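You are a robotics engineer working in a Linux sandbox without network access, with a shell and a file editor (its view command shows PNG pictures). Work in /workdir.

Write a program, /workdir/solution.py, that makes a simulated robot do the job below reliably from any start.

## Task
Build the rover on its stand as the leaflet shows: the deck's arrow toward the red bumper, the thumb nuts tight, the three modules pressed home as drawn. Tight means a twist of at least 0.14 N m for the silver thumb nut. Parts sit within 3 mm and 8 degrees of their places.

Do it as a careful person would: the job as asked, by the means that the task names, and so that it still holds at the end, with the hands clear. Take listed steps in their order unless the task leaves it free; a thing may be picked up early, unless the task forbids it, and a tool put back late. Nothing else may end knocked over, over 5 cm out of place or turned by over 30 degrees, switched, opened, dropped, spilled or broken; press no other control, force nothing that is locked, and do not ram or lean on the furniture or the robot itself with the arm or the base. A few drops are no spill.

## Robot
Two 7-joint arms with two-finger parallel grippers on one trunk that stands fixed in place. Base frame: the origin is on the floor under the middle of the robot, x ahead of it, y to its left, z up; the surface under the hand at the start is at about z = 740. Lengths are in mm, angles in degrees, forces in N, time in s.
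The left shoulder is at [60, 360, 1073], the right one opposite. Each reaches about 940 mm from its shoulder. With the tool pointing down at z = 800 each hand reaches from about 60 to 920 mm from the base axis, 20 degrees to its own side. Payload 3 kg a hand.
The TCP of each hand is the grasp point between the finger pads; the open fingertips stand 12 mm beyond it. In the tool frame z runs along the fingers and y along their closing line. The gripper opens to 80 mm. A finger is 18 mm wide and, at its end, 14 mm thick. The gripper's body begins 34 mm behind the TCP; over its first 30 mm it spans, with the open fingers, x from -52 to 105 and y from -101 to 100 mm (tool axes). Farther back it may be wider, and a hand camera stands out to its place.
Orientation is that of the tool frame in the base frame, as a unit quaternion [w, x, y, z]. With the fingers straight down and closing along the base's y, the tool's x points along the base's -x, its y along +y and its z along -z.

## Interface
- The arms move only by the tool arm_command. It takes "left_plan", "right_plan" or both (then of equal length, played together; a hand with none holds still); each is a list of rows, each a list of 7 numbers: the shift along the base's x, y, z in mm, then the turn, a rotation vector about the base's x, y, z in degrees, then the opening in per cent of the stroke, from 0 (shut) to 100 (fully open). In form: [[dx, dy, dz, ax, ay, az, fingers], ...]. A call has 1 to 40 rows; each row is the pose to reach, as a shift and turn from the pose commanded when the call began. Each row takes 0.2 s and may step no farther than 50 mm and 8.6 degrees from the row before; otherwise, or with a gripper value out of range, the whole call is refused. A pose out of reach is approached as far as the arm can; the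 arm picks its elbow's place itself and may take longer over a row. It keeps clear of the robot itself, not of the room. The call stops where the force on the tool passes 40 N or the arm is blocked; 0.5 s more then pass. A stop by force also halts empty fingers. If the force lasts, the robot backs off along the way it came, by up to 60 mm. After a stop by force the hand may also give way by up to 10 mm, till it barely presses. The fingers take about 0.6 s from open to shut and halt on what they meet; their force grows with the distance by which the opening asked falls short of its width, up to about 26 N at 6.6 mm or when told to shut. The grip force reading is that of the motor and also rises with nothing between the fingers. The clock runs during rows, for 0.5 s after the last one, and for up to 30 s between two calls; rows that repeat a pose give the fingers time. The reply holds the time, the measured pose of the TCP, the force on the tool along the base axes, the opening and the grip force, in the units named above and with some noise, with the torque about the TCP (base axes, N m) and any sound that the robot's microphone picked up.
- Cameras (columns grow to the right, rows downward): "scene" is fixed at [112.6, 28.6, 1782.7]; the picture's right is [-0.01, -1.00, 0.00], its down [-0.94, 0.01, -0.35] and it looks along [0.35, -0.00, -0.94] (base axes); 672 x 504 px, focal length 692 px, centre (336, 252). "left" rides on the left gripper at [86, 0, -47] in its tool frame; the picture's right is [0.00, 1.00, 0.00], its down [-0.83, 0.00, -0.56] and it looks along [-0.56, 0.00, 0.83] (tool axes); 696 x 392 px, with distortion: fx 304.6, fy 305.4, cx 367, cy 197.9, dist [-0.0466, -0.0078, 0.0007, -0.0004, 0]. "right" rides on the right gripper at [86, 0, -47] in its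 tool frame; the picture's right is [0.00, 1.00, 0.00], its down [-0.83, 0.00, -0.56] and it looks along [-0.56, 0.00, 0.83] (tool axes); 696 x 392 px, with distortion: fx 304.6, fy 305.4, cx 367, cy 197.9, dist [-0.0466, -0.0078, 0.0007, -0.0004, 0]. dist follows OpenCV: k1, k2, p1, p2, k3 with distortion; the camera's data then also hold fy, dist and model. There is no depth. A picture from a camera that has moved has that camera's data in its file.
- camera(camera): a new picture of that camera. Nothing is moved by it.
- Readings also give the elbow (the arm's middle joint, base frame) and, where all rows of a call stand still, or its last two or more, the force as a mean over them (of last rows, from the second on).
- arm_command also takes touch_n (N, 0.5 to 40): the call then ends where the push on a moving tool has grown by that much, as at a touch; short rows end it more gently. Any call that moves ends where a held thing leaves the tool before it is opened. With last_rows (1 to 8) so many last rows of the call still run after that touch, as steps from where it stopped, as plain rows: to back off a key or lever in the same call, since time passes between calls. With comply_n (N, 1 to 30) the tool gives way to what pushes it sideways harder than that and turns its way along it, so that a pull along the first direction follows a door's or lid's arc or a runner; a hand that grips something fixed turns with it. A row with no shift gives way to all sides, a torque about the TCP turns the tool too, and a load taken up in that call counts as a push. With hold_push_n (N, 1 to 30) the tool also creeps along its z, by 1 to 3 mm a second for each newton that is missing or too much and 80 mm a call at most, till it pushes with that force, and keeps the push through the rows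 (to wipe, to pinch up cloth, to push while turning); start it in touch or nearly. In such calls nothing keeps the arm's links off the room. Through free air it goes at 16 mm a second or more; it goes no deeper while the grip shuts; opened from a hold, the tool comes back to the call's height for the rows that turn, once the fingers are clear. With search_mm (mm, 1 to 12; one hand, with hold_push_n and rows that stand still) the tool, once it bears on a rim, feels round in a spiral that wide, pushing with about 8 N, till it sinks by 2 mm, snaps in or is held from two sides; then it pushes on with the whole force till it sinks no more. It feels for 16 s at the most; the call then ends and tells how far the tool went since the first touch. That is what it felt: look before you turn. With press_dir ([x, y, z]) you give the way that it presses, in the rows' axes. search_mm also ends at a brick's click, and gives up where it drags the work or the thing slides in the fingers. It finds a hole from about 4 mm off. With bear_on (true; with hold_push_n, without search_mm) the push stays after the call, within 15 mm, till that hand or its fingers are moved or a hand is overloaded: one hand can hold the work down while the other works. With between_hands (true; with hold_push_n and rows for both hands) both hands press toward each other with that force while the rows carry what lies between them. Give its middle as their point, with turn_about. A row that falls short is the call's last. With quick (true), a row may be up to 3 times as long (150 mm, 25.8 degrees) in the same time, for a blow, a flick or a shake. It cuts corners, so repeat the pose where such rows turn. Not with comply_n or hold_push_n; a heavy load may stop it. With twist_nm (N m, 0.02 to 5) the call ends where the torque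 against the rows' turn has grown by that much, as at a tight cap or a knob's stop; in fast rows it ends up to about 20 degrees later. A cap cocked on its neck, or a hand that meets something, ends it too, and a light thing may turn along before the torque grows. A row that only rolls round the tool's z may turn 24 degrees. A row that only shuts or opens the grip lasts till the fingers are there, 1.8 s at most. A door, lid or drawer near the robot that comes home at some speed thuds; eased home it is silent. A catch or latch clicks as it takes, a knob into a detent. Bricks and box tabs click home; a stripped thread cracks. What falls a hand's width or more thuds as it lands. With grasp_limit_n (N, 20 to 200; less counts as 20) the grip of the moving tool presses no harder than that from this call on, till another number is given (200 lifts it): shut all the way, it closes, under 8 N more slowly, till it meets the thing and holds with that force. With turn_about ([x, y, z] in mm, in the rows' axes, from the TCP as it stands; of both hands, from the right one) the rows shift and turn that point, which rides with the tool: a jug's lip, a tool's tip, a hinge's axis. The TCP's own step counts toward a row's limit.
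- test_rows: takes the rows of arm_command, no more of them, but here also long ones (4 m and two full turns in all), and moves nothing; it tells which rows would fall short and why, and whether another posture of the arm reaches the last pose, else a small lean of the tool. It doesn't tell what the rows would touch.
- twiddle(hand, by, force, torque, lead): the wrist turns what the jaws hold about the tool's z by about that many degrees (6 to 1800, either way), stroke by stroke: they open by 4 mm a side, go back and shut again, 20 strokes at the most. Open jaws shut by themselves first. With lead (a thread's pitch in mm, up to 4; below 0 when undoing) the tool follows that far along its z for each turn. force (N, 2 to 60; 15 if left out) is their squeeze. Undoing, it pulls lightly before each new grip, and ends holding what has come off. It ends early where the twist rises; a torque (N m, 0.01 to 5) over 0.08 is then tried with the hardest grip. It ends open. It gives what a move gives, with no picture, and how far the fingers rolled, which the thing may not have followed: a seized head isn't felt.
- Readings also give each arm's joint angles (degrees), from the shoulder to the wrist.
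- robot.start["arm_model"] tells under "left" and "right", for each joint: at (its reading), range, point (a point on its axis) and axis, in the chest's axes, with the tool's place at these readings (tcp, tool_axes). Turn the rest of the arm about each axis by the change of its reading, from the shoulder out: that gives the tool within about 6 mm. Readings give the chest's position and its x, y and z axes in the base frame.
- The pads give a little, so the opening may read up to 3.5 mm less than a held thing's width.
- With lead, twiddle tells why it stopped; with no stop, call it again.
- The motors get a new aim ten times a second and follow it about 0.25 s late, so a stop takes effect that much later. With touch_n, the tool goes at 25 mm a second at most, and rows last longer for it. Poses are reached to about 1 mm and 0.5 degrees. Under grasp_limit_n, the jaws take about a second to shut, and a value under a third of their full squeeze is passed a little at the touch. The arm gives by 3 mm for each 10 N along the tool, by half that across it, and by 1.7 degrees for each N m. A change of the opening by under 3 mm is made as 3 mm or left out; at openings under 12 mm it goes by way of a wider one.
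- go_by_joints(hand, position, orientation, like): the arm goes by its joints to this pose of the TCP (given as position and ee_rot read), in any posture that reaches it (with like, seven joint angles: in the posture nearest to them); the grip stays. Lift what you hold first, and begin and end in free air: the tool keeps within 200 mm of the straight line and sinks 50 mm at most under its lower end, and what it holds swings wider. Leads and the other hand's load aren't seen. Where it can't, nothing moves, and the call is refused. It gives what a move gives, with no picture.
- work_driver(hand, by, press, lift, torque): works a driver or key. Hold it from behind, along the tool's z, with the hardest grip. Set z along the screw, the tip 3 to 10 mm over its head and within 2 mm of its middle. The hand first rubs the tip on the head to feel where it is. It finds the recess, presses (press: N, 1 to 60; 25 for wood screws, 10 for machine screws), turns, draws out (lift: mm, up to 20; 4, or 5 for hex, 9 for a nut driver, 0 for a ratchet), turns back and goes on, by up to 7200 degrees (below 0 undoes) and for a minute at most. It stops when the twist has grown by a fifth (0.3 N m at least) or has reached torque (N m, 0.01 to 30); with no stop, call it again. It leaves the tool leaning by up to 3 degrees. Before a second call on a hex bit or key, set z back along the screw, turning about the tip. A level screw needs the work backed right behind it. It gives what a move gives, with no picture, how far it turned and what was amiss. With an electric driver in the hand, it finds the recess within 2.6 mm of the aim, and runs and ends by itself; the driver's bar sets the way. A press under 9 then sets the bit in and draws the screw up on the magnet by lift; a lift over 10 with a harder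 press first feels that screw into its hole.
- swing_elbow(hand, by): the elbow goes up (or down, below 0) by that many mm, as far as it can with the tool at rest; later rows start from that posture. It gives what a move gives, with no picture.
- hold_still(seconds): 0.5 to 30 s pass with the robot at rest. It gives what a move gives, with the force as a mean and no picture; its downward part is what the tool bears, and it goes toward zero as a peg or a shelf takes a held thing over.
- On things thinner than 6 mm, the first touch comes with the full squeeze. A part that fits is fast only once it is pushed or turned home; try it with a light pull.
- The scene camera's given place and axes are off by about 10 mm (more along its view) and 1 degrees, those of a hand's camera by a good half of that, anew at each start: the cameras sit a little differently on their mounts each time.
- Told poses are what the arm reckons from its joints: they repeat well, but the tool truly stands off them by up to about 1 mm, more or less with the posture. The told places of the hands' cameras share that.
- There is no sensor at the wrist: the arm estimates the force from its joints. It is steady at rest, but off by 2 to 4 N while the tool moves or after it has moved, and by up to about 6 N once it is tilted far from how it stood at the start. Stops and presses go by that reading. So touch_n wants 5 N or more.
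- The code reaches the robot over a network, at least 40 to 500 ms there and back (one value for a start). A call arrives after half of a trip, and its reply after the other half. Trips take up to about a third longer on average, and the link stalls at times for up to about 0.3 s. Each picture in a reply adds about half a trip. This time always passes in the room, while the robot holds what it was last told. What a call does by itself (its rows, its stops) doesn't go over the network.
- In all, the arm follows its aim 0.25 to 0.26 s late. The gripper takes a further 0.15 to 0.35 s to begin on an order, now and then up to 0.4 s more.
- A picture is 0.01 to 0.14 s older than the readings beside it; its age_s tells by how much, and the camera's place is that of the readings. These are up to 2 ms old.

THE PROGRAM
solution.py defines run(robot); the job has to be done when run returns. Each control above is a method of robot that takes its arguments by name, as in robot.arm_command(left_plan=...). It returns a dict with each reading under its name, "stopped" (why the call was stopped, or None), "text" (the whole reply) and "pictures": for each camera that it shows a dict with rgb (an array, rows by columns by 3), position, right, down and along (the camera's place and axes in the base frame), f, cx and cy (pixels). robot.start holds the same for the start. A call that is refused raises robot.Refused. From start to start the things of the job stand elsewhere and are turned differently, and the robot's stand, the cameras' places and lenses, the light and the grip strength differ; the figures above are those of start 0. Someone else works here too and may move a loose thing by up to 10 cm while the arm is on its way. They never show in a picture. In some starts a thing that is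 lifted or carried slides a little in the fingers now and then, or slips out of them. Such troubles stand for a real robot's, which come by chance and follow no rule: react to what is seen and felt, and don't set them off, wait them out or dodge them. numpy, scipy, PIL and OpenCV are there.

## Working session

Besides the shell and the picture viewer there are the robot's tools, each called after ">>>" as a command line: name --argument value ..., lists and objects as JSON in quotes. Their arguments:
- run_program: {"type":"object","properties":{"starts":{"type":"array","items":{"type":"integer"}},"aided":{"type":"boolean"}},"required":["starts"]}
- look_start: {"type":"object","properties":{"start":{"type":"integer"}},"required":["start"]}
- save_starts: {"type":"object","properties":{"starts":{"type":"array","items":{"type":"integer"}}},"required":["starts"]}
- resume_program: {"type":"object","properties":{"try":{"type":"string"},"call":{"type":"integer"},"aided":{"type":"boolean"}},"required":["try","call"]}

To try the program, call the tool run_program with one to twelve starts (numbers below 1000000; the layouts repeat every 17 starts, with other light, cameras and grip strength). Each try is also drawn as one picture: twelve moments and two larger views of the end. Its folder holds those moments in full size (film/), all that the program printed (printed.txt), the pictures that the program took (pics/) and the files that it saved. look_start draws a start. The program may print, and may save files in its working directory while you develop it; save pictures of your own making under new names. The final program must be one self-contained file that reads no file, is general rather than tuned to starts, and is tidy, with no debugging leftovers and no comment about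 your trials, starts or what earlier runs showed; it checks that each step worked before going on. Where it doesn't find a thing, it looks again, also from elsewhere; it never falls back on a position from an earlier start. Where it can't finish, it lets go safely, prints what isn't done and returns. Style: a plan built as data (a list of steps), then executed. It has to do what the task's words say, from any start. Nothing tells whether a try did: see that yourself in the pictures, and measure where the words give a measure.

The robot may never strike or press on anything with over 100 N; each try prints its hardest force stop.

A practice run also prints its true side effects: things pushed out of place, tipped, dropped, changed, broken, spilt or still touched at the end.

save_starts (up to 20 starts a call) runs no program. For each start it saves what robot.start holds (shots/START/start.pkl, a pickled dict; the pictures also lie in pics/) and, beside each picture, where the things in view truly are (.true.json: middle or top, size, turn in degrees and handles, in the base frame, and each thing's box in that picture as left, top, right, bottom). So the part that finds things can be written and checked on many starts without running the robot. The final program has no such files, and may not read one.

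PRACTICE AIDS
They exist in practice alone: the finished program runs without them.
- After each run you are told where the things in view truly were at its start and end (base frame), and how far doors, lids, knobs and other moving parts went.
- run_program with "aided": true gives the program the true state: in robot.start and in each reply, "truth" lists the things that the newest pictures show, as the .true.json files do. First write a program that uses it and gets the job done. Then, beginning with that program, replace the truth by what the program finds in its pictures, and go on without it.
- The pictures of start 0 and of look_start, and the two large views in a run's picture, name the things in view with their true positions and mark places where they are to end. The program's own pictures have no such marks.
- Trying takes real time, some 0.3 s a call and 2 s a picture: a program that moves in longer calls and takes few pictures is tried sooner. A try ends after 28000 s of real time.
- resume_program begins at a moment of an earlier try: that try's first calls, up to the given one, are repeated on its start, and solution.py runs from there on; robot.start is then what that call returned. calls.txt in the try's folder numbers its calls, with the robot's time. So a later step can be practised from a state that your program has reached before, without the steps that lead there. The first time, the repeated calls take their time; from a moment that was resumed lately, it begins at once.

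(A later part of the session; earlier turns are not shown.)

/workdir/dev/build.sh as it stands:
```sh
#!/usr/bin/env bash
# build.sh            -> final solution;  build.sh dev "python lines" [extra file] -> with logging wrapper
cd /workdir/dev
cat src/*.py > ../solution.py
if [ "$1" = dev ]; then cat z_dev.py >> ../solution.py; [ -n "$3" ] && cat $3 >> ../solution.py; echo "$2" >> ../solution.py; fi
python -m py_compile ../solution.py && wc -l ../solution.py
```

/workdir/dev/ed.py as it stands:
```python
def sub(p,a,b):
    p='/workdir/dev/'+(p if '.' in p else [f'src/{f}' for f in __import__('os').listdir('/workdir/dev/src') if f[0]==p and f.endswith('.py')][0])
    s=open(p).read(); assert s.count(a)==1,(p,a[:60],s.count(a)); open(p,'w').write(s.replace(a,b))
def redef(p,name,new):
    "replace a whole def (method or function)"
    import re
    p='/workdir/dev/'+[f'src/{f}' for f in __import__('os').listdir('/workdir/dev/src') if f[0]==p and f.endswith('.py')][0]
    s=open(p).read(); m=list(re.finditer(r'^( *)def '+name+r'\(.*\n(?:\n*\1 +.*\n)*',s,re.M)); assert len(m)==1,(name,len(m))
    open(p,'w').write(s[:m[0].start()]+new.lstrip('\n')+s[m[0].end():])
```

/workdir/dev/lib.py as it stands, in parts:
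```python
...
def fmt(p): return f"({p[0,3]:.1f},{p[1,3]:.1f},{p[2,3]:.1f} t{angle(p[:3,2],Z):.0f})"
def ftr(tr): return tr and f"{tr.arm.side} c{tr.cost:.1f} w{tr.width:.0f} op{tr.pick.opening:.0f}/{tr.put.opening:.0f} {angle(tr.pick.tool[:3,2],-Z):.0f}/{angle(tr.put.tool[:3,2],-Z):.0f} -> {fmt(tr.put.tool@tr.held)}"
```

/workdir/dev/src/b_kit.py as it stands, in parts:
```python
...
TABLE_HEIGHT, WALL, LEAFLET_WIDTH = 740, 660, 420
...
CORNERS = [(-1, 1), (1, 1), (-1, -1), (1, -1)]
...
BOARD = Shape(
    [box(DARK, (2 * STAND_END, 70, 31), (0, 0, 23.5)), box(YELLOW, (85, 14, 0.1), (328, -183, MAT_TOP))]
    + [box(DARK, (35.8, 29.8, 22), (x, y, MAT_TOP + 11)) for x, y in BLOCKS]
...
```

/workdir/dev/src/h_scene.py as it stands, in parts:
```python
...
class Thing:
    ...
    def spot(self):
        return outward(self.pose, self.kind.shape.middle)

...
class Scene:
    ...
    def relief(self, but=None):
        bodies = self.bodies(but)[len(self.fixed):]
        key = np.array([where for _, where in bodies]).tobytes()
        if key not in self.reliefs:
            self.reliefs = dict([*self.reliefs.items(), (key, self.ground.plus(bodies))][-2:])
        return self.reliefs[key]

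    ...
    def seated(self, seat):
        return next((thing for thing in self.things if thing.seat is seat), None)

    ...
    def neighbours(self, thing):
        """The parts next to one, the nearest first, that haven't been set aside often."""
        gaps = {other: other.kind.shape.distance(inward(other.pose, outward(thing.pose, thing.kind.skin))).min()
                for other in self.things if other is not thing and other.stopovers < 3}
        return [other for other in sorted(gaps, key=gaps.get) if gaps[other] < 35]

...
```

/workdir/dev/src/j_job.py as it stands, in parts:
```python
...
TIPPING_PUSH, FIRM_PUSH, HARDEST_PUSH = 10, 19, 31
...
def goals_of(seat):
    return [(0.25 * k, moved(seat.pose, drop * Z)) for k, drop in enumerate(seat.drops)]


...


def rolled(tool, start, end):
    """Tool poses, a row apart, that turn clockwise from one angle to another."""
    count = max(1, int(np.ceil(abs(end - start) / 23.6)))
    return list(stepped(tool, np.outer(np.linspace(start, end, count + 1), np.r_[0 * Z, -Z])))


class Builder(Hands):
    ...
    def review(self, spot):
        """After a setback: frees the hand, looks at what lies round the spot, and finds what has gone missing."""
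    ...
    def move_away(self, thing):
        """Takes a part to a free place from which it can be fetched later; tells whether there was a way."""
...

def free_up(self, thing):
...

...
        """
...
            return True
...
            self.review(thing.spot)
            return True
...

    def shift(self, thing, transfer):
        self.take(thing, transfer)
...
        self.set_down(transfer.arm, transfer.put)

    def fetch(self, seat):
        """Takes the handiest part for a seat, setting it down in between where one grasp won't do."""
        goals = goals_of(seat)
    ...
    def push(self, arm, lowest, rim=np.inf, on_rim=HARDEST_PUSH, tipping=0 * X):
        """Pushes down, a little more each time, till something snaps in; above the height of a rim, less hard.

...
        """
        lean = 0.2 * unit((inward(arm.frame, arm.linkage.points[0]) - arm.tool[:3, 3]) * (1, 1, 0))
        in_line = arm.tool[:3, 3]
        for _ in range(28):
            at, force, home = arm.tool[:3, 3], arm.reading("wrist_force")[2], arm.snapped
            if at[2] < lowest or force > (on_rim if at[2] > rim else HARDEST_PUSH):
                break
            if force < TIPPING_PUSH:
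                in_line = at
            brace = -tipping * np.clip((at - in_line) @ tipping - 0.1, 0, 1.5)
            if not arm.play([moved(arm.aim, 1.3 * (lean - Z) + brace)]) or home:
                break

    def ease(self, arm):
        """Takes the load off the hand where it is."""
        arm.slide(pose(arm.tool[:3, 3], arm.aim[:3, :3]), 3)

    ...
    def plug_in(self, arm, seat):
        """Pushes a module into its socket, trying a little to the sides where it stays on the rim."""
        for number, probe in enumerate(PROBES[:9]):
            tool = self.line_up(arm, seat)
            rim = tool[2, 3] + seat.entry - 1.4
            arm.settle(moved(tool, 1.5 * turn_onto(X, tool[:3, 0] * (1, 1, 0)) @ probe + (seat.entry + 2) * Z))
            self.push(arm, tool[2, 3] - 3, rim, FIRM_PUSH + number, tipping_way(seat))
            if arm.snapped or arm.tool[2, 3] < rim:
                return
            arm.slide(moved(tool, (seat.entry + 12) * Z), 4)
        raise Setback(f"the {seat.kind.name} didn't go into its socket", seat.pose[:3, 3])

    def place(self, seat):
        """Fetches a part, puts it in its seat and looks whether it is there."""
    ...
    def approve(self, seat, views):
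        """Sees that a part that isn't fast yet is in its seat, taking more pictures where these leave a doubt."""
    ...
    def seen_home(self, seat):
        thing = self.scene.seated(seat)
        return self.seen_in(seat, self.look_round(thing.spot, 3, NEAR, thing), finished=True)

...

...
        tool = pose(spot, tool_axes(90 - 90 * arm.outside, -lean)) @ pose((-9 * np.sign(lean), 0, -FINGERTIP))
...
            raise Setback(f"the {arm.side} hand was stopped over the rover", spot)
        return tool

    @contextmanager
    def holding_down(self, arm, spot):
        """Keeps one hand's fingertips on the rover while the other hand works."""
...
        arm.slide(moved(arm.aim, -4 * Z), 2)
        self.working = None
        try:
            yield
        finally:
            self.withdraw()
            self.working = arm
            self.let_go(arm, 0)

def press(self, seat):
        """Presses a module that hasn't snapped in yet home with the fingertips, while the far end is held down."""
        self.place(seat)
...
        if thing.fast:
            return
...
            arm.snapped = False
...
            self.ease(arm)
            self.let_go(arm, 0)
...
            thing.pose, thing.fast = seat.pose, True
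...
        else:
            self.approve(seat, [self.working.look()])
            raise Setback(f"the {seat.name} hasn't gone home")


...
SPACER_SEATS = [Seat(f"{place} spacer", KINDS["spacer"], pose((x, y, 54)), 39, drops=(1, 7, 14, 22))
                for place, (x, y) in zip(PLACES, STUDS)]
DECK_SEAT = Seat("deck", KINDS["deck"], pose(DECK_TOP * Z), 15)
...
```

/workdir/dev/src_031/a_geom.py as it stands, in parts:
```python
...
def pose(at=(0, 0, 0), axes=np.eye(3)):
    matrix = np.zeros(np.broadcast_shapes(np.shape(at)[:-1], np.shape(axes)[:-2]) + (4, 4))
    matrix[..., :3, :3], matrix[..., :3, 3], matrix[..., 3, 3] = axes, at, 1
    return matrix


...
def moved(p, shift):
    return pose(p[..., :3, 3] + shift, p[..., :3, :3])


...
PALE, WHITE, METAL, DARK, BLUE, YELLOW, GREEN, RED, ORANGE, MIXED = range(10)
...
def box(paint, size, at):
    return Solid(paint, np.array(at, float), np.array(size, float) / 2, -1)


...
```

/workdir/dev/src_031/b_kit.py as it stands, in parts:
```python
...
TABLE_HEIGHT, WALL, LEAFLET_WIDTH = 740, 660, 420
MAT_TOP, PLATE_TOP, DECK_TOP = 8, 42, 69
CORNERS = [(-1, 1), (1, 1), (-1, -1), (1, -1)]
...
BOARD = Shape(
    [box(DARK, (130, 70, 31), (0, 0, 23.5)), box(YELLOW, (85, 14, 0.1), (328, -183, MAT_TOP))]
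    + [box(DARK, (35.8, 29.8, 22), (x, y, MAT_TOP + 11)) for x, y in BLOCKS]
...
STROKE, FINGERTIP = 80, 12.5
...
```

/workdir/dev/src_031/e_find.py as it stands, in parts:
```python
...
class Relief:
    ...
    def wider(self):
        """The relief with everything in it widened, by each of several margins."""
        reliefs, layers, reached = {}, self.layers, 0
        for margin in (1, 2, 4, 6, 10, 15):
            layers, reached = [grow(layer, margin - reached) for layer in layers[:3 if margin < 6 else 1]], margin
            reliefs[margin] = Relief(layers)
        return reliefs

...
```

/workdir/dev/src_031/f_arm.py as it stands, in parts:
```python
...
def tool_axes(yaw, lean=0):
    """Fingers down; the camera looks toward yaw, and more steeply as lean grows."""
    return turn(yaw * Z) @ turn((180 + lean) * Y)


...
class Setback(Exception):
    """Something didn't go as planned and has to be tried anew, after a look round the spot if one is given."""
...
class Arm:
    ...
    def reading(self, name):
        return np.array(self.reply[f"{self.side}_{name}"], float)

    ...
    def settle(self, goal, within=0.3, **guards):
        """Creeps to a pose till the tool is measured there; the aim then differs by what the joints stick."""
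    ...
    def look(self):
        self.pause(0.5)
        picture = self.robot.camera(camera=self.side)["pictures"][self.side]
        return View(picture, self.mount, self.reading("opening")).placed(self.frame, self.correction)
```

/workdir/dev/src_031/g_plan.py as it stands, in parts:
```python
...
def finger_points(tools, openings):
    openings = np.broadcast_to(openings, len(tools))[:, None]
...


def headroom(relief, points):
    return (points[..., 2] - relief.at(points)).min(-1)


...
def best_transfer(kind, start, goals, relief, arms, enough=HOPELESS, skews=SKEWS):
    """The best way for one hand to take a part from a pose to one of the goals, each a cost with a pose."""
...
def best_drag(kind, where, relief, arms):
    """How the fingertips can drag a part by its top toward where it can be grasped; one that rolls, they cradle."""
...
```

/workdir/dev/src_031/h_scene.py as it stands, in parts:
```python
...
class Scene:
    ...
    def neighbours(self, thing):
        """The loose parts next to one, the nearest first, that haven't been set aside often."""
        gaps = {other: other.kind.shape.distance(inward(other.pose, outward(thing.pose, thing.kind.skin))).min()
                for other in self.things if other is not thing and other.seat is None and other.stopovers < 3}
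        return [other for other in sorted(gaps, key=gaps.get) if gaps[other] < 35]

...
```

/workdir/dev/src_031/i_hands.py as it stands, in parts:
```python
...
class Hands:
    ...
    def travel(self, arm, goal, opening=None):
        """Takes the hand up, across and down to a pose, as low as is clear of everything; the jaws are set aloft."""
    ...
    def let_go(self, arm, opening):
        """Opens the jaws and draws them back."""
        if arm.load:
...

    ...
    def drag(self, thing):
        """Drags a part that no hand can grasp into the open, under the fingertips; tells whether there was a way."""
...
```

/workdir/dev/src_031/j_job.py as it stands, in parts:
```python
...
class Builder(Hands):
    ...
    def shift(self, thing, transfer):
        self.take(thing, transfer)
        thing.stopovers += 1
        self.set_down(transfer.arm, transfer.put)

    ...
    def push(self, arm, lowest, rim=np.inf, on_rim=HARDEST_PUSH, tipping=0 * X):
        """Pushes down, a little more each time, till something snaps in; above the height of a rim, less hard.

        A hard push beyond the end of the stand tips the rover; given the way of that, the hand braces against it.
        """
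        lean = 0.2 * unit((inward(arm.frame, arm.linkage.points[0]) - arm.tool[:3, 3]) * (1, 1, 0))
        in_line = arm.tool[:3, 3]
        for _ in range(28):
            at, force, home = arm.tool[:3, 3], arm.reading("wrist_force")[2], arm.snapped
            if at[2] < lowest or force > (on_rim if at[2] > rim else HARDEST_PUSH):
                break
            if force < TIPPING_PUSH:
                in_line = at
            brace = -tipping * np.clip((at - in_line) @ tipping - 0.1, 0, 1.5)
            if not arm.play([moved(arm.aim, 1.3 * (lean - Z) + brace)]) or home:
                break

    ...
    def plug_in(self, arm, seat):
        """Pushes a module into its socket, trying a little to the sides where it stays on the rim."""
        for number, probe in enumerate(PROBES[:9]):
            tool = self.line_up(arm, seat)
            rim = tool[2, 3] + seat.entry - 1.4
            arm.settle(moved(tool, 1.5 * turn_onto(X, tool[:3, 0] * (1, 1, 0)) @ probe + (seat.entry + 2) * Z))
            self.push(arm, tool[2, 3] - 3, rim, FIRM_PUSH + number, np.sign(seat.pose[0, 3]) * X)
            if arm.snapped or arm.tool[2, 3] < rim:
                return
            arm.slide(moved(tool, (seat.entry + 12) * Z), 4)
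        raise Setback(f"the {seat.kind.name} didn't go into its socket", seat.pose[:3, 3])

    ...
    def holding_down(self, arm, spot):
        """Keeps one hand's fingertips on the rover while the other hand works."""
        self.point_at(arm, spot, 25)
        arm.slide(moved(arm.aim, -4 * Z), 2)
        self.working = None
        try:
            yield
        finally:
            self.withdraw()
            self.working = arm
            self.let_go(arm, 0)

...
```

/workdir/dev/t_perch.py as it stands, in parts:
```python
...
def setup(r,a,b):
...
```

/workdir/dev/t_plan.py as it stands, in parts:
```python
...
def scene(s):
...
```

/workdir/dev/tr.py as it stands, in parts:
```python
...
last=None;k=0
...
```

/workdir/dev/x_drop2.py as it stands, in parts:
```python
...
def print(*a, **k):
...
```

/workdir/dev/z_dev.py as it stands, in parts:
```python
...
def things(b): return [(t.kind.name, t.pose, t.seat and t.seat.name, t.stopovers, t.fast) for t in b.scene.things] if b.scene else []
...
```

```bash
cd /workdir/dev; python tr.py 31/256 controller 1450 2500; cat x_press.py; cat x_drop2.py
```

```text
1450 [478.0, 29.0, 815.0, 45, -145.0]
1480 [485.0, 24.0, 836.0, 89, -140.0]
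1481 [497.0, 7.0, 822.0, 36, -152.0]
1482 [493.0, 5.0, 818.0, 10, -147.0]
1541 [493.0, 5.0, 826.0, 10, -147.0]
1542 [493.0, 5.0, 841.0, 10, -147.0]
1543 [493.0, 6.0, 884.0, 10, -147.0]
1544 [293.0, 142.0, 884.0, 2, 69.0]
1545 [293.0, 142.0, 775.0, 2, 69.0]
1548 [292.0, 142.0, 754.0, 2, 69.0]
1549 [292.0, 143.0, 754.0, 0, 69.0]
1560 [293.0, 143.0, 754.0, 2, 69.0]
1561 [293.0, 143.0, 763.0, 2, 69.0]
1562 [293.0, 143.0, 777.0, 2, 69.0]
1563 [293.0, 143.0, 874.0, 2, 69.0]
1564 [458.0, 3.0, 874.0, 2, -90.0]
1565 [458.0, 3.0, 836.0, 2, -90.0]
1568 [459.0, 2.0, 826.0, 2, -90.0]
1574 [458.0, 2.0, 824.0, 1, -90.0]
1581 [458.0, 2.0, 823.0, 3, -89.0]
1584 [458.0, 1.0, 821.0, 5, -89.0]
1587 [458.0, 1.0, 821.0, 7, -89.0]
1588 [458.0, 1.0, 819.0, 11, -89.0]
1590 [458.0, 2.0, 821.0, 11, -90.0]
1618 [458.0, 2.0, 870.0, 11, -89.0]
1620 [400.0, -399.0, 1183.0, 11, -180.0]
1668 [400.0, -358.0, 1183.0, 11, -179.0]
1670 [412.0, -88.0, 839.0, 18, 166.0]
1673 [325.0, -134.0, 844.0, 11, -59.0]
1676 [399.0, -159.0, 845.0, 19, 31.0]
1679 [400.0, -357.0, 1182.0, 11, -179.0]
1732 [440.0, -49.0, 883.0, 12, 109.0]
1735 [471.0, -283.0, 883.0, 15, 119.0]
1738 [366.0, -234.0, 875.0, 30, 179.0]
1741 [331.0, -73.0, 883.0, 16, 179.0]
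1744 [365.0, 76.0, 875.0, 30, 179.0]
1747 [405.0, 31.0, 877.0, 16, -101.0]
1750 [283.0, -90.0, 883.0, 15, -91.0]
1753 [432.0, -248.0, 883.0, 15, -81.0]
1756 [489.0, -313.0, 875.0, 30, -21.0]
1759 [526.0, -172.0, 882.0, 19, -1.0]
1762 [510.0, -12.0, 875.0, 30, -1.0]
1765 [335.0, -182.0, 872.0, 33, -11.0]
1768 [400.0, -357.0, 1182.0, 11, -180.0]
1858 [443.0, -81.0, 882.0, 17, 91.0]
def ONLY(b):
    _N[0] = 1192
    seat = MODULE_SEATS[2]; th = b.scene.loose(seat.kind)[0]
    th.pose, th.seat = seat.pose, seat
    for a in b.arms:
        a.commanded = tool_pose(a.reply, a.side); a.jaws = float(a.reading('opening'))
    b.working = b.arms[1]
    b.approve(seat, [b.working.look()])
    attempt(b, PLAN[27])
    attempt(b, PLAN[28])
    th.fast = False
    attempt(b, PLAN[27]._replace(tries=1))
    b.withdraw()
_swing, _RD, _DROPS, _NO = Arm.swing, np.random.default_rng(), [0], [0]
def _dropping(self, goal, like=None):
    if self.load and like is None and _DROPS[0] < 4 and self.load.kind.name != 'deck' and _RD.random() < (0.35 if self.load.kind.count == 1 else 0.15):
        u = np.linspace(0.05, 1, 40)[:, None]; q = (1 - u) * self.reading("joint angles") + u * self.posture(goal)
        T = inverse(self.frame) @ self.linkage.forward(q)[0]; p = (T @ self.held)[:, :3, 3]
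        over = np.flatnonzero((abs(p[:, 1]) < 60) & (p[:, 0] > -125) & (p[:, 0] < 355) & (_B[0].scene.relief(self.load).at(p) > 20))
        if len(over):
            k = _RD.choice(over); _DROPS[0] += 1
            _swing(self, T[k], q[k])
            say('DROP', self.load.kind.name, fmt(self.tool @ self.held))
            self.play([self.aim] * 3, self.reading("opening") + 14)
            self.play([self.aim] * 3, 0)
            raise Setback("test drop")
    return _swing(self, goal, like)
Arm.swing = _dropping
class _Enough(BaseException): pass
def print(*a, **k):
    if 'file' in k: return _print(*a, **k)
    say('PRINT', *a)
    if a[0].startswith(('Not done', 'The rover')): _print(*[x[:60] for x in a])
    _NO[0] = _NO[0] + 1 if 'lies where' in a[0] and _B[0].scene.missing() else 0
    if _NO[0] > 2: _print('CUT', a[0]); raise _Enough
_run2 = run
def run(robot):
    try: _run2(robot)
    except _Enough: pass
```

```bash
cd /workdir/dev; python - <<'EOF'
from ed import *
sub('b','MAT_TOP, PLATE_TOP, DECK_TOP = 8, 42, 69','MAT_TOP, PLATE_TOP, DECK_TOP, STAND_END = 8, 42, 69, 65')
sub('b','[box(DARK, (130, 70, 31), (0, 0, 23.5)),','[box(DARK, (2 * STAND_END, 70, 31), (0, 0, 23.5)),')
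sub('j','''def rolled(tool, start, end):''','''def tipping_way(seat):
    """The way that a hard push on a seat tips the rover; none where the seat is over the stand."""
    return np.sign(seat.pose[0, 3]) * X * (abs(seat.pose[0, 3]) > STAND_END)


def rolled(tool, start, end):''')
sub('j','FIRM_PUSH + number, np.sign(seat.pose[0, 3]) * X)','FIRM_PUSH + number, tipping_way(seat))')
sub('j','''        A hard push beyond the end of the stand tips the rover; given the way of that, the hand braces against it.
''','''        Given the way that the push would tip the rover, the hand braces against that.
''')
redef('j','point_at','''def point_at(self, arm, spot, gap, lean=0):
        """Brings the shut fingertips over what stands at a spot; gives the tool's pose at which they would touch it."""
        tool = pose(spot, tool_axes(90 - 90 * arm.outside, -lean)) @ pose((-9 * np.sign(lean), 0, -FINGERTIP))
        tool = moved(tool, -headroom(self.scene.relief().wider[2], finger_points(tool[None], 0))[0] * Z)
        self.travel(arm, moved(tool, 38 * Z), 0)
        if not arm.settle(moved(tool, gap * Z), 0.5):
            raise Setback(f"the {arm.side} hand was stopped over the rover", spot)
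        return tool
''')
sub('j','self.point_at(arm, spot, 25)','self.point_at(arm, spot, gap=3, lean=25)')
redef('j','press','''def press(self, seat):
        """Presses a module that hasn't snapped in yet home with the fingertips, while the far end is held down."""
        self.place(seat)
        thing, tipping = self.scene.seated(seat), tipping_way(seat)[0]
        if thing.fast:
            return
        helper, arm = self.arms if tipping >= 0 else self.arms[::-1]
        with self.holding_down(helper, seat.pose[:3, 3] * (-1, 1, 1)) if tipping else nullcontext():
            arm.snapped = False
            home = self.point_at(arm, thing.pose[:3, 3], gap=seat.entry)[2, 3] - (thing.pose - seat.pose)[2, 3]
            self.push(arm, home - 7)
            firm, proud = arm.reading("wrist_force")[2] > HARDEST_PUSH, arm.tool[2, 3] - home
            self.ease(arm)
            self.let_go(arm, 0)
        if arm.snapped or firm and proud < seat.proud and self.seen_home(seat):
            thing.pose, thing.fast = seat.pose, True
        elif firm and proud > seat.entry - 1.4:
            thing.pose, thing.seat = moved(seat.pose, (seat.entry + 1) * Z), None
            raise Setback(f"the {seat.name} stands on the rim of its socket")
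        else:
            self.approve(seat, [self.working.look()])
            raise Setback(f"the {seat.name} hasn't gone home")
''')
redef('j','free_up','''def free_up(self, thing):
        """Makes room round a part, and tells whether there was a way.

        It sets a loose neighbour aside, or drags the part out, or takes a neighbour off the open chassis again.
        """
        neighbours = self.scene.neighbours(thing)
        if any(self.move_away(other) for other in neighbours if not other.seat):
            return True
        if self.drag(thing):
            self.review(thing.spot)
            return True
        return not self.scene.seated(DECK_SEAT) and any(self.move_away(other) for other in neighbours if other.seat)
''')
sub('j','''        thing.stopovers += 1
''','''        thing.seat, thing.stopovers = None, thing.stopovers + 1
''')
sub('h','"""The loose parts next to one,','"""The parts next to one,')
sub('h','if other is not thing and other.seat is None and other.stopovers < 3}','if other is not thing and other.stopovers < 3}')
EOF
diff -r src src_031 | grep -c '^[<>]'; sed -n '/def point_at/,/^def sits_in/p' src/j_job.py; ./L 31/263 0 5000 | ./F | grep -v " \. \|look$\|settle\|confirm\|seat\|held\|refind" | tail -22 | cut -c1-150
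```

```text
82
def point_at(self, arm, spot, gap, lean=0):
        """Brings the shut fingertips over what stands at a spot; gives the tool's pose at which they would touch it."""
        tool = pose(spot, tool_axes(90 - 90 * arm.outside, -lean)) @ pose((-9 * np.sign(lean), 0, -FINGERTIP))
        tool = moved(tool, -headroom(self.scene.relief().wider[2], finger_points(tool[None], 0))[0] * Z)
        self.travel(arm, moved(tool, 38 * Z), 0)
        if not arm.settle(moved(tool, gap * Z), 0.5):
            raise Setback(f"the {arm.side} hand was stopped over the rover", spot)
        return tool

    @contextmanager
    def holding_down(self, arm, spot):
        """Keeps one hand's fingertips on the rover while the other hand works."""
        self.point_at(arm, spot, gap=3, lean=25)
        arm.slide(moved(arm.aim, -4 * Z), 2)
        self.working = None
        try:
            yield
        finally:
            self.withdraw()
            self.working = arm
            self.let_go(arm, 0)

def press(self, seat):
        """Presses a module that hasn't snapped in yet home with the fingertips, while the far end is held down."""
        self.place(seat)
        thing, tipping = self.scene.seated(seat), tipping_way(seat)[0]
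        if thing.fast:
            return
        helper, arm = self.arms if tipping >= 0 else self.arms[::-1]
        with self.holding_down(helper, seat.pose[:3, 3] * (-1, 1, 1)) if tipping else nullcontext():
            arm.snapped = False
            home = self.point_at(arm, thing.pose[:3, 3], gap=seat.entry)[2, 3] - (thing.pose - seat.pose)[2, 3]
            self.push(arm, home - 7)
            firm, proud = arm.reading("wrist_force")[2] > HARDEST_PUSH, arm.tool[2, 3] - home
            self.ease(arm)
            self.let_go(arm, 0)
        if arm.snapped or firm and proud < seat.proud and self.seen_home(seat):
            thing.pose, thing.fast = seat.pose, True
        elif firm and proud > seat.entry - 1.4:
            thing.pose, thing.seat = moved(seat.pose, (seat.entry + 1) * Z), None
            raise Setback(f"the {seat.name} stands on the rim of its socket")
        else:
            self.approve(seat, [self.working.look()])
            raise Setback(f"the {seat.name} hasn't gone home")


def sits_in(seat, where, home, finished=False):
#470 DRAG spacer False (34.0,24.7,47.5 t90) (34.0,24.7,47.5 t90)
#470 PRINT place the front right spacer: no spacer lies where a hand can take it
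#491 DRAG spacer False (33.9,24.5,47.5 t91) (33.9,24.5,47.5 t91)
#491 PRINT place the front right spacer: no spacer lies where a hand can take it
#510 DRAG spacer False (33.7,24.3,47.7 t91) (33.7,24.3,47.7 t91)
#510 PRINT place the front right spacer: no spacer lies where a hand can take it
#529 DRAG spacer False (33.8,24.5,47.4 t91) (33.8,24.5,47.4 t91)
#529 PRINT place the front right spacer: no spacer lies where a hand can take it
#548 DRAG spacer False (34.0,24.3,47.7 t91) (34.0,24.3,47.7 t91)
#548 PRINT place the front right spacer: no spacer lies where a hand can take it
#567 DRAG spacer False (33.8,24.4,47.6 t91) (33.8,24.4,47.6 t91)
#567 PRINT place the front right spacer: no spacer lies where a hand can take it
#586 DRAG spacer False (33.9,24.2,47.8 t89) (33.9,24.2,47.8 t89)
#586 PRINT place the front right spacer: no spacer lies where a hand can take it
#605 DRAG spacer False (33.9,24.5,47.6 t91) (33.9,24.5,47.6 t91)
#605 PRINT place the front right spacer: no spacer lies where a hand can take it
#624 DRAG spacer False (33.7,24.5,47.5 t91) (33.7,24.5,47.5 t91)
#624 PRINT place the front right spacer: no spacer lies where a hand can take it
#643 DRAG spacer False (34.0,24.4,47.8 t91) (34.0,24.4,47.8 t91)
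#643 PRINT place the front right spacer: no spacer lies where a hand can take it
#643 PRINT Not done: place the front right spacer,check the parts under the deck,place the deck,plac
#645 END sim 1174 real 1390 cpu 315 mem 364
```

```bash
cd /workdir/dev; sed -i 's/^def point_at(self/    def point_at(self/; s/^def press(self/    def press(self/; s/^def free_up(self/    def free_up(self/' src/j_job.py; diff src/j_job.py src_031/j_job.py | grep '^>' | cut -c1-100; cat ed.py
for p in "23 24" "25 26" "27 28"; do set -- $p; for f in ../runs/02[4567]_*/log.txt ../runs/031_*/log.txt; do sed -n "/STEP $1 /,/STEP $2 /p" $f | awk -v n=$(basename $(dirname $f)) '/push snap/{s=s" "substr($4,1,1)$6} END{if(s)printf "%s%s; ",n,s}'; done; echo; done
cat > t_wedge.py <<'EOF'
from t_perch import setup
from lib import *
B,vs=setup('31/263',600,624)
t=[t for t in B.scene.things if t.kind.name=='spacer' and t.seat is None and t.spot[2]>42][0]
print([(x.kind.name,fmt(x.pose),x.seat and x.seat.name) for x in B.scene.things if x.kind.name=='spacer'])
B.shift=lambda th,tr: print('  shift',th.kind.name,ftr(tr))
for o in B.scene.neighbours(t):
    t0=time.time(); print(o.kind.name,fmt(o.pose),B.move_away(o),round(time.time()-t0,1))
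    B.scene.things.remove(o)
    print('   then',ftr(best_transfer(t.kind,t.pose,goals_of(SPACER_SEATS[3]),B.scene.relief(t),B.arms)),B.move_away(t), bool(best_drag(t.kind,t.pose,B.scene.relief(t),B.arms)))
EOF
python t_wedge.py
```

```text
>         """Makes room round a part: sets a neighbour aside, or drags the part out; tells whether t
>         if any(self.move_away(other) for other in self.scene.neighbours(thing)):
>         if not self.drag(thing):
>             return False
>         self.review(thing.spot)
>         return True
>         thing.stopovers += 1
>         A hard push beyond the end of the stand tips the rover; given the way of that, the hand br
>             self.push(arm, tool[2, 3] - 3, rim, FIRM_PUSH + number, np.sign(seat.pose[0, 3]) * X)
>     def point_at(self, arm, spot, lean=0):
>         """Brings the shut fingertips just over what stands at a spot, the hand turned and leaning
>         tool = moved(tool, (3 - headroom(self.scene.relief().wider[2], finger_points(tool[None], 0
>         self.travel(arm, moved(tool, 35 * Z), 0)
>         if not arm.settle(tool, 0.5):
>         self.point_at(arm, spot, 25)
>         thing, spot = self.scene.seated(seat), seat.pose[:3, 3]
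>         helper, arm = self.arms if spot[0] >= 0 else self.arms[::-1]
>         with self.holding_down(helper, spot * (-1, 1, 1)) if spot[0] else nullcontext():
>             self.push(arm, self.point_at(arm, thing.pose[:3, 3])[2, 3] - seat.proud - 7)
>             firm = arm.reading("wrist_force")[2] > HARDEST_PUSH
>         if not (arm.snapped or firm and self.seen_home(seat)):
>         thing.pose, thing.fast = seat.pose, True
>                 in (("controller", (80, 0, 80.4)), ("motor driver", (-78, 0, 81)), ("range sensor"
def sub(p,a,b):
    p='/workdir/dev/'+(p if '.' in p else [f'src/{f}' for f in __import__('os').listdir('/workdir/dev/src') if f[0]==p and f.endswith('.py')][0])
    s=open(p).read(); assert s.count(a)==1,(p,a[:60],s.count(a)); open(p,'w').write(s.replace(a,b))
def redef(p,name,new):
    "replace a whole def (method or function)"
    import re
    p='/workdir/dev/'+[f'src/{f}' for f in __import__('os').listdir('/workdir/dev/src') if f[0]==p and f.endswith('.py')][0]
    s=open(p).read(); m=list(re.finditer(r'^( *)def '+name+r'\(.*\n(?:\n*\1 +.*\n)*',s,re.M)); assert len(m)==1,(name,len(m))
    open(p,'w').write(s[:m[0].start()]+new.lstrip('\n')+s[m[0].end():])
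026_start205 T2.9; 031_start256 F6.2; 031_start265 T4.9; 031_start268 F0.3 T2.8; 
031_start255 T2.6; 031_start258 T-1.2; 031_start269 T3.3; 
024_start112 T6.1; 025_start107 T3.1 F4.8; 026_start215 T6.2; 
[('spacer', '(-40.4,-36.2,54.0 t0)', 'rear right spacer'), ('spacer', '(-39.1,36.0,54.0 t0)', 'rear left spacer'), ('spacer', '(39.9,36.2,54.0 t0)', 'front left spacer'), ('spacer', '(33.9,24.5,47.6 t91)', None)]
  shift spacer right c2.2 w12 op26/26 0/0 -> (-70.0,-175.0,19.9 t0)
spacer (39.9,36.2,54.0 t0) True 17.3
   then None False False
  shift battery right c12.2 w36 op50/50 0/0 -> (-80.0,-155.0,17.5 t0)
battery (1.0,-0.5,51.5 t0) True 18.0
   then None False True
  shift wheel drive right c6.8 w10 op24/24 0/26 -> (-74.8,-150.3,25.1 t26)
wheel drive (84.3,25.6,52.7 t0) True 11.3
   then None False True
  shift wheel drive right c7.0 w10 op24/24 0/26 -> (-73.4,-141.3,25.1 t26)
wheel drive (83.8,-26.9,52.7 t0) True 10.8
   then None False True
```

```bash
cd /workdir/dev; python - <<'EOF'
from ed import *
sub('j','''            home = self.point_at(arm, thing.pose[:3, 3], gap=seat.entry)[2, 3] - (thing.pose - seat.pose)[2, 3]
            self.push(arm, home - 7)
            firm, proud = arm.reading("wrist_force")[2] > HARDEST_PUSH, arm.tool[2, 3] - home
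''','''            touching = self.point_at(arm, thing.pose[:3, 3], gap=seat.entry)
            self.push(arm, touching[2, 3] - seat.proud - 4)
            firm = arm.reading("wrist_force")[2] > HARDEST_PUSH
            proud = (thing.pose - seat.pose + arm.tool - touching)[2, 3]
''')
sub('j','firm and proud < seat.proud and self','firm and proud < 3 and self')
EOF
bash build.sh; python lint.py; cp -r src src_032; (python dry.py "range(0,17,2)" > /tmp/dry0.txt 2>&1 & python dry.py "range(1,17,2)" > /tmp/dry1.txt 2>&1; wait); cut -c1-200 /tmp/dry0.txt /tmp/dry1.txt | tail -40
```

```text
2434 ../solution.py
Still running in the background as job /tmp/bash_jobs.1000/844d7edf6745 (pid 14543).
```

```bash
for i in $(seq 55); do [ -f /tmp/bash_jobs.1000/844d7edf6745/rc ] && break; sleep 10; done; cut -c1-200 /tmp/dry0.txt /tmp/dry1.txt | tail -40
```

```text
0 76s [spa(70,69,t2) r0.3 7/7 t0]; [thu(38,-58,t3) r1.4 11/7 t0]; [con(111,-75,t4) r2.2 4/8 t0]; [thu(-177,-206,t89) l3.7 10/42 t0]; [ran(272,114,t92) r8.0 2/0 t90]; ran(-41,-169,t90) r4.7 45/45
2 137s [thu(10,77,t3) r6.3 25/22 t0]; [whe(-194,-176,t27) l5.1 26/26 t26]; [thu(172,-202,t50) l3.1 21/5 t0]; [thu(-106,-207,t90) r4.0 15/35 t0]; [mot(401,-47,t0) r4.1 7/8 t0]; [ran(422,-131,t93) r11.4
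4 109s [bat(-46,-99,t1) l1.4 1/0 t0]; [spa(110,98,t92) l19.3 2/0 t90]; [whe(-257,-176,t26) l6.3 26/26 t26]; [spa(-330,-35,t90) l5.1 30/50 t0]; [thu(101,-206,t90) l3.4 23/28 t0]; [ran(430,-54,t92) r7.6
6 47s [thu(-3,93,t20) l2.4 5/15 t0]; [con(60,97,t47) r5.9 17/30 t0]; [ran(405,-115,t97) r8.3 15/7 t90]; ran(-50,-159,t90) r4.8 45/45
8 53s [whe(-171,-29,t89) l10.9 14/14 t90]; [whe(-346,-40,t90) l7.0 47/51 t26]; [ran(407,-13,t96) r7.8 6/0 t90]; ran(-2,-168,t90) r4.4 45/45
10 78s [whe(-181,126,t89) l13.0 15/16 t90]; [whe(-102,-137,t90) r9.9 54/45 t26]; [thu(2,-207,t88) l3.3 24/28 t0]
12 135s [spa(31,99,t91) r19.4 4/0 t90]; [con(156,-72,t1) r0.8 7/7 t0]; [spa(-0,-175,t90) r4.9 30/50 t0]; [spa(304,97,t90) r11.9 2/0 t90]; [spa(-50,-165,t90) r5.3 52/28 t0]; [thu(-195,-205,t91) r3.5 18
14 59s [thu(24,-59,t2) l2.6 9/18 t0]; [ran(207,104,t101) r19.1 13/0 t90]; [whe(-317,-44,t26) l3.7 4/4 t26]; [ran(-97,-157,t90) r9.2 0/0 t90]; ran(-60,-159,t90) r5.2 45/45
16 73s [thu(15,-63,t2) l1.6 15/15 t0]; [thu(351,-201,t53) r3.5 15/28 t0]; [con(217,91,t2) r2.8 2/0 t0]; [ran(302,-67,t102) r7.1 12/0 t90]; ran(-52,-159,t90) r4.5 45/45
1 120s [whe(-367,-162,t26) l5.6 26/26 t26]; [thu(-120,-203,t21) r3.7 21/7 t0]; [thu(314,-203,t21) r4.1 33/12 t0]; ran(408,-132,t100) r5.8 48/52
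3 135s [spa(53,97,t88) r10.6 5/0 t90]; [thu(34,-104,t2) r1.7 7/8 t0]; [thu(27,-65,t2) r1.6 16/15 t0]; [mot(117,82,t1) r1.6 8/7 t0]; [whe(-168,-35,t89) l10.9 1/1 t90]; [whe(-332,-153,t90) l7.0 47/51 t2
5 54s [con(121,121,t5) r1.9 16/15 t0]; [thu(-219,-207,t89) r3.2 22/27 t0]; [ran(415,-105,t93) r6.9 3/0 t90]; ran(-52,-158,t90) r4.3 45/45
7 60s [spa(90,70,t0) l0.1 0/0 t0]; [thu(25,57,t1) l1.8 8/8 t0]; [con(281,-61,t45) r3.5 30/15 t0]; [ran(430,-88,t93) r8.2 3/0 t90]; ran(154,-164,t90) r4.3 45/45
9 77s [thu(16,62,t1) l1.5 15/15 t0]; [thu(344,-202,t53) r3.6 15/28 t0]; [ran(368,-96,t91) r6.4 1/0 t90]; ran(-191,-96,t90) r3.7 45/45
11 19s ran(219,-58,t90) r4.3 45/45
13 40s [thu(-7,-64,t1) l1.3 15/15 t0]; [ran(237,-68,t89) r7.3 1/0 t90]; ran(-53,-158,t90) r4.4 45/45
15 35s [thu(4,91,t49) l1.5 27/12 t0]; [ran(404,-89,t102) r9.0 27/15 t90]; ran(-71,-159,t90) r4.6 45/45
```

```bash
cd /workdir/dev; grep -ci "fail\|Traceback\|Setback" /tmp/dry0.txt /tmp/dry1.txt; bash build.sh; python lint.py; md5sum ../solution.py
```

```text
/tmp/dry0.txt:0
/tmp/dry1.txt:0
2434 ../solution.py

c55c86a4b49029f277fd7aa97b556d1a  ../solution.py
```

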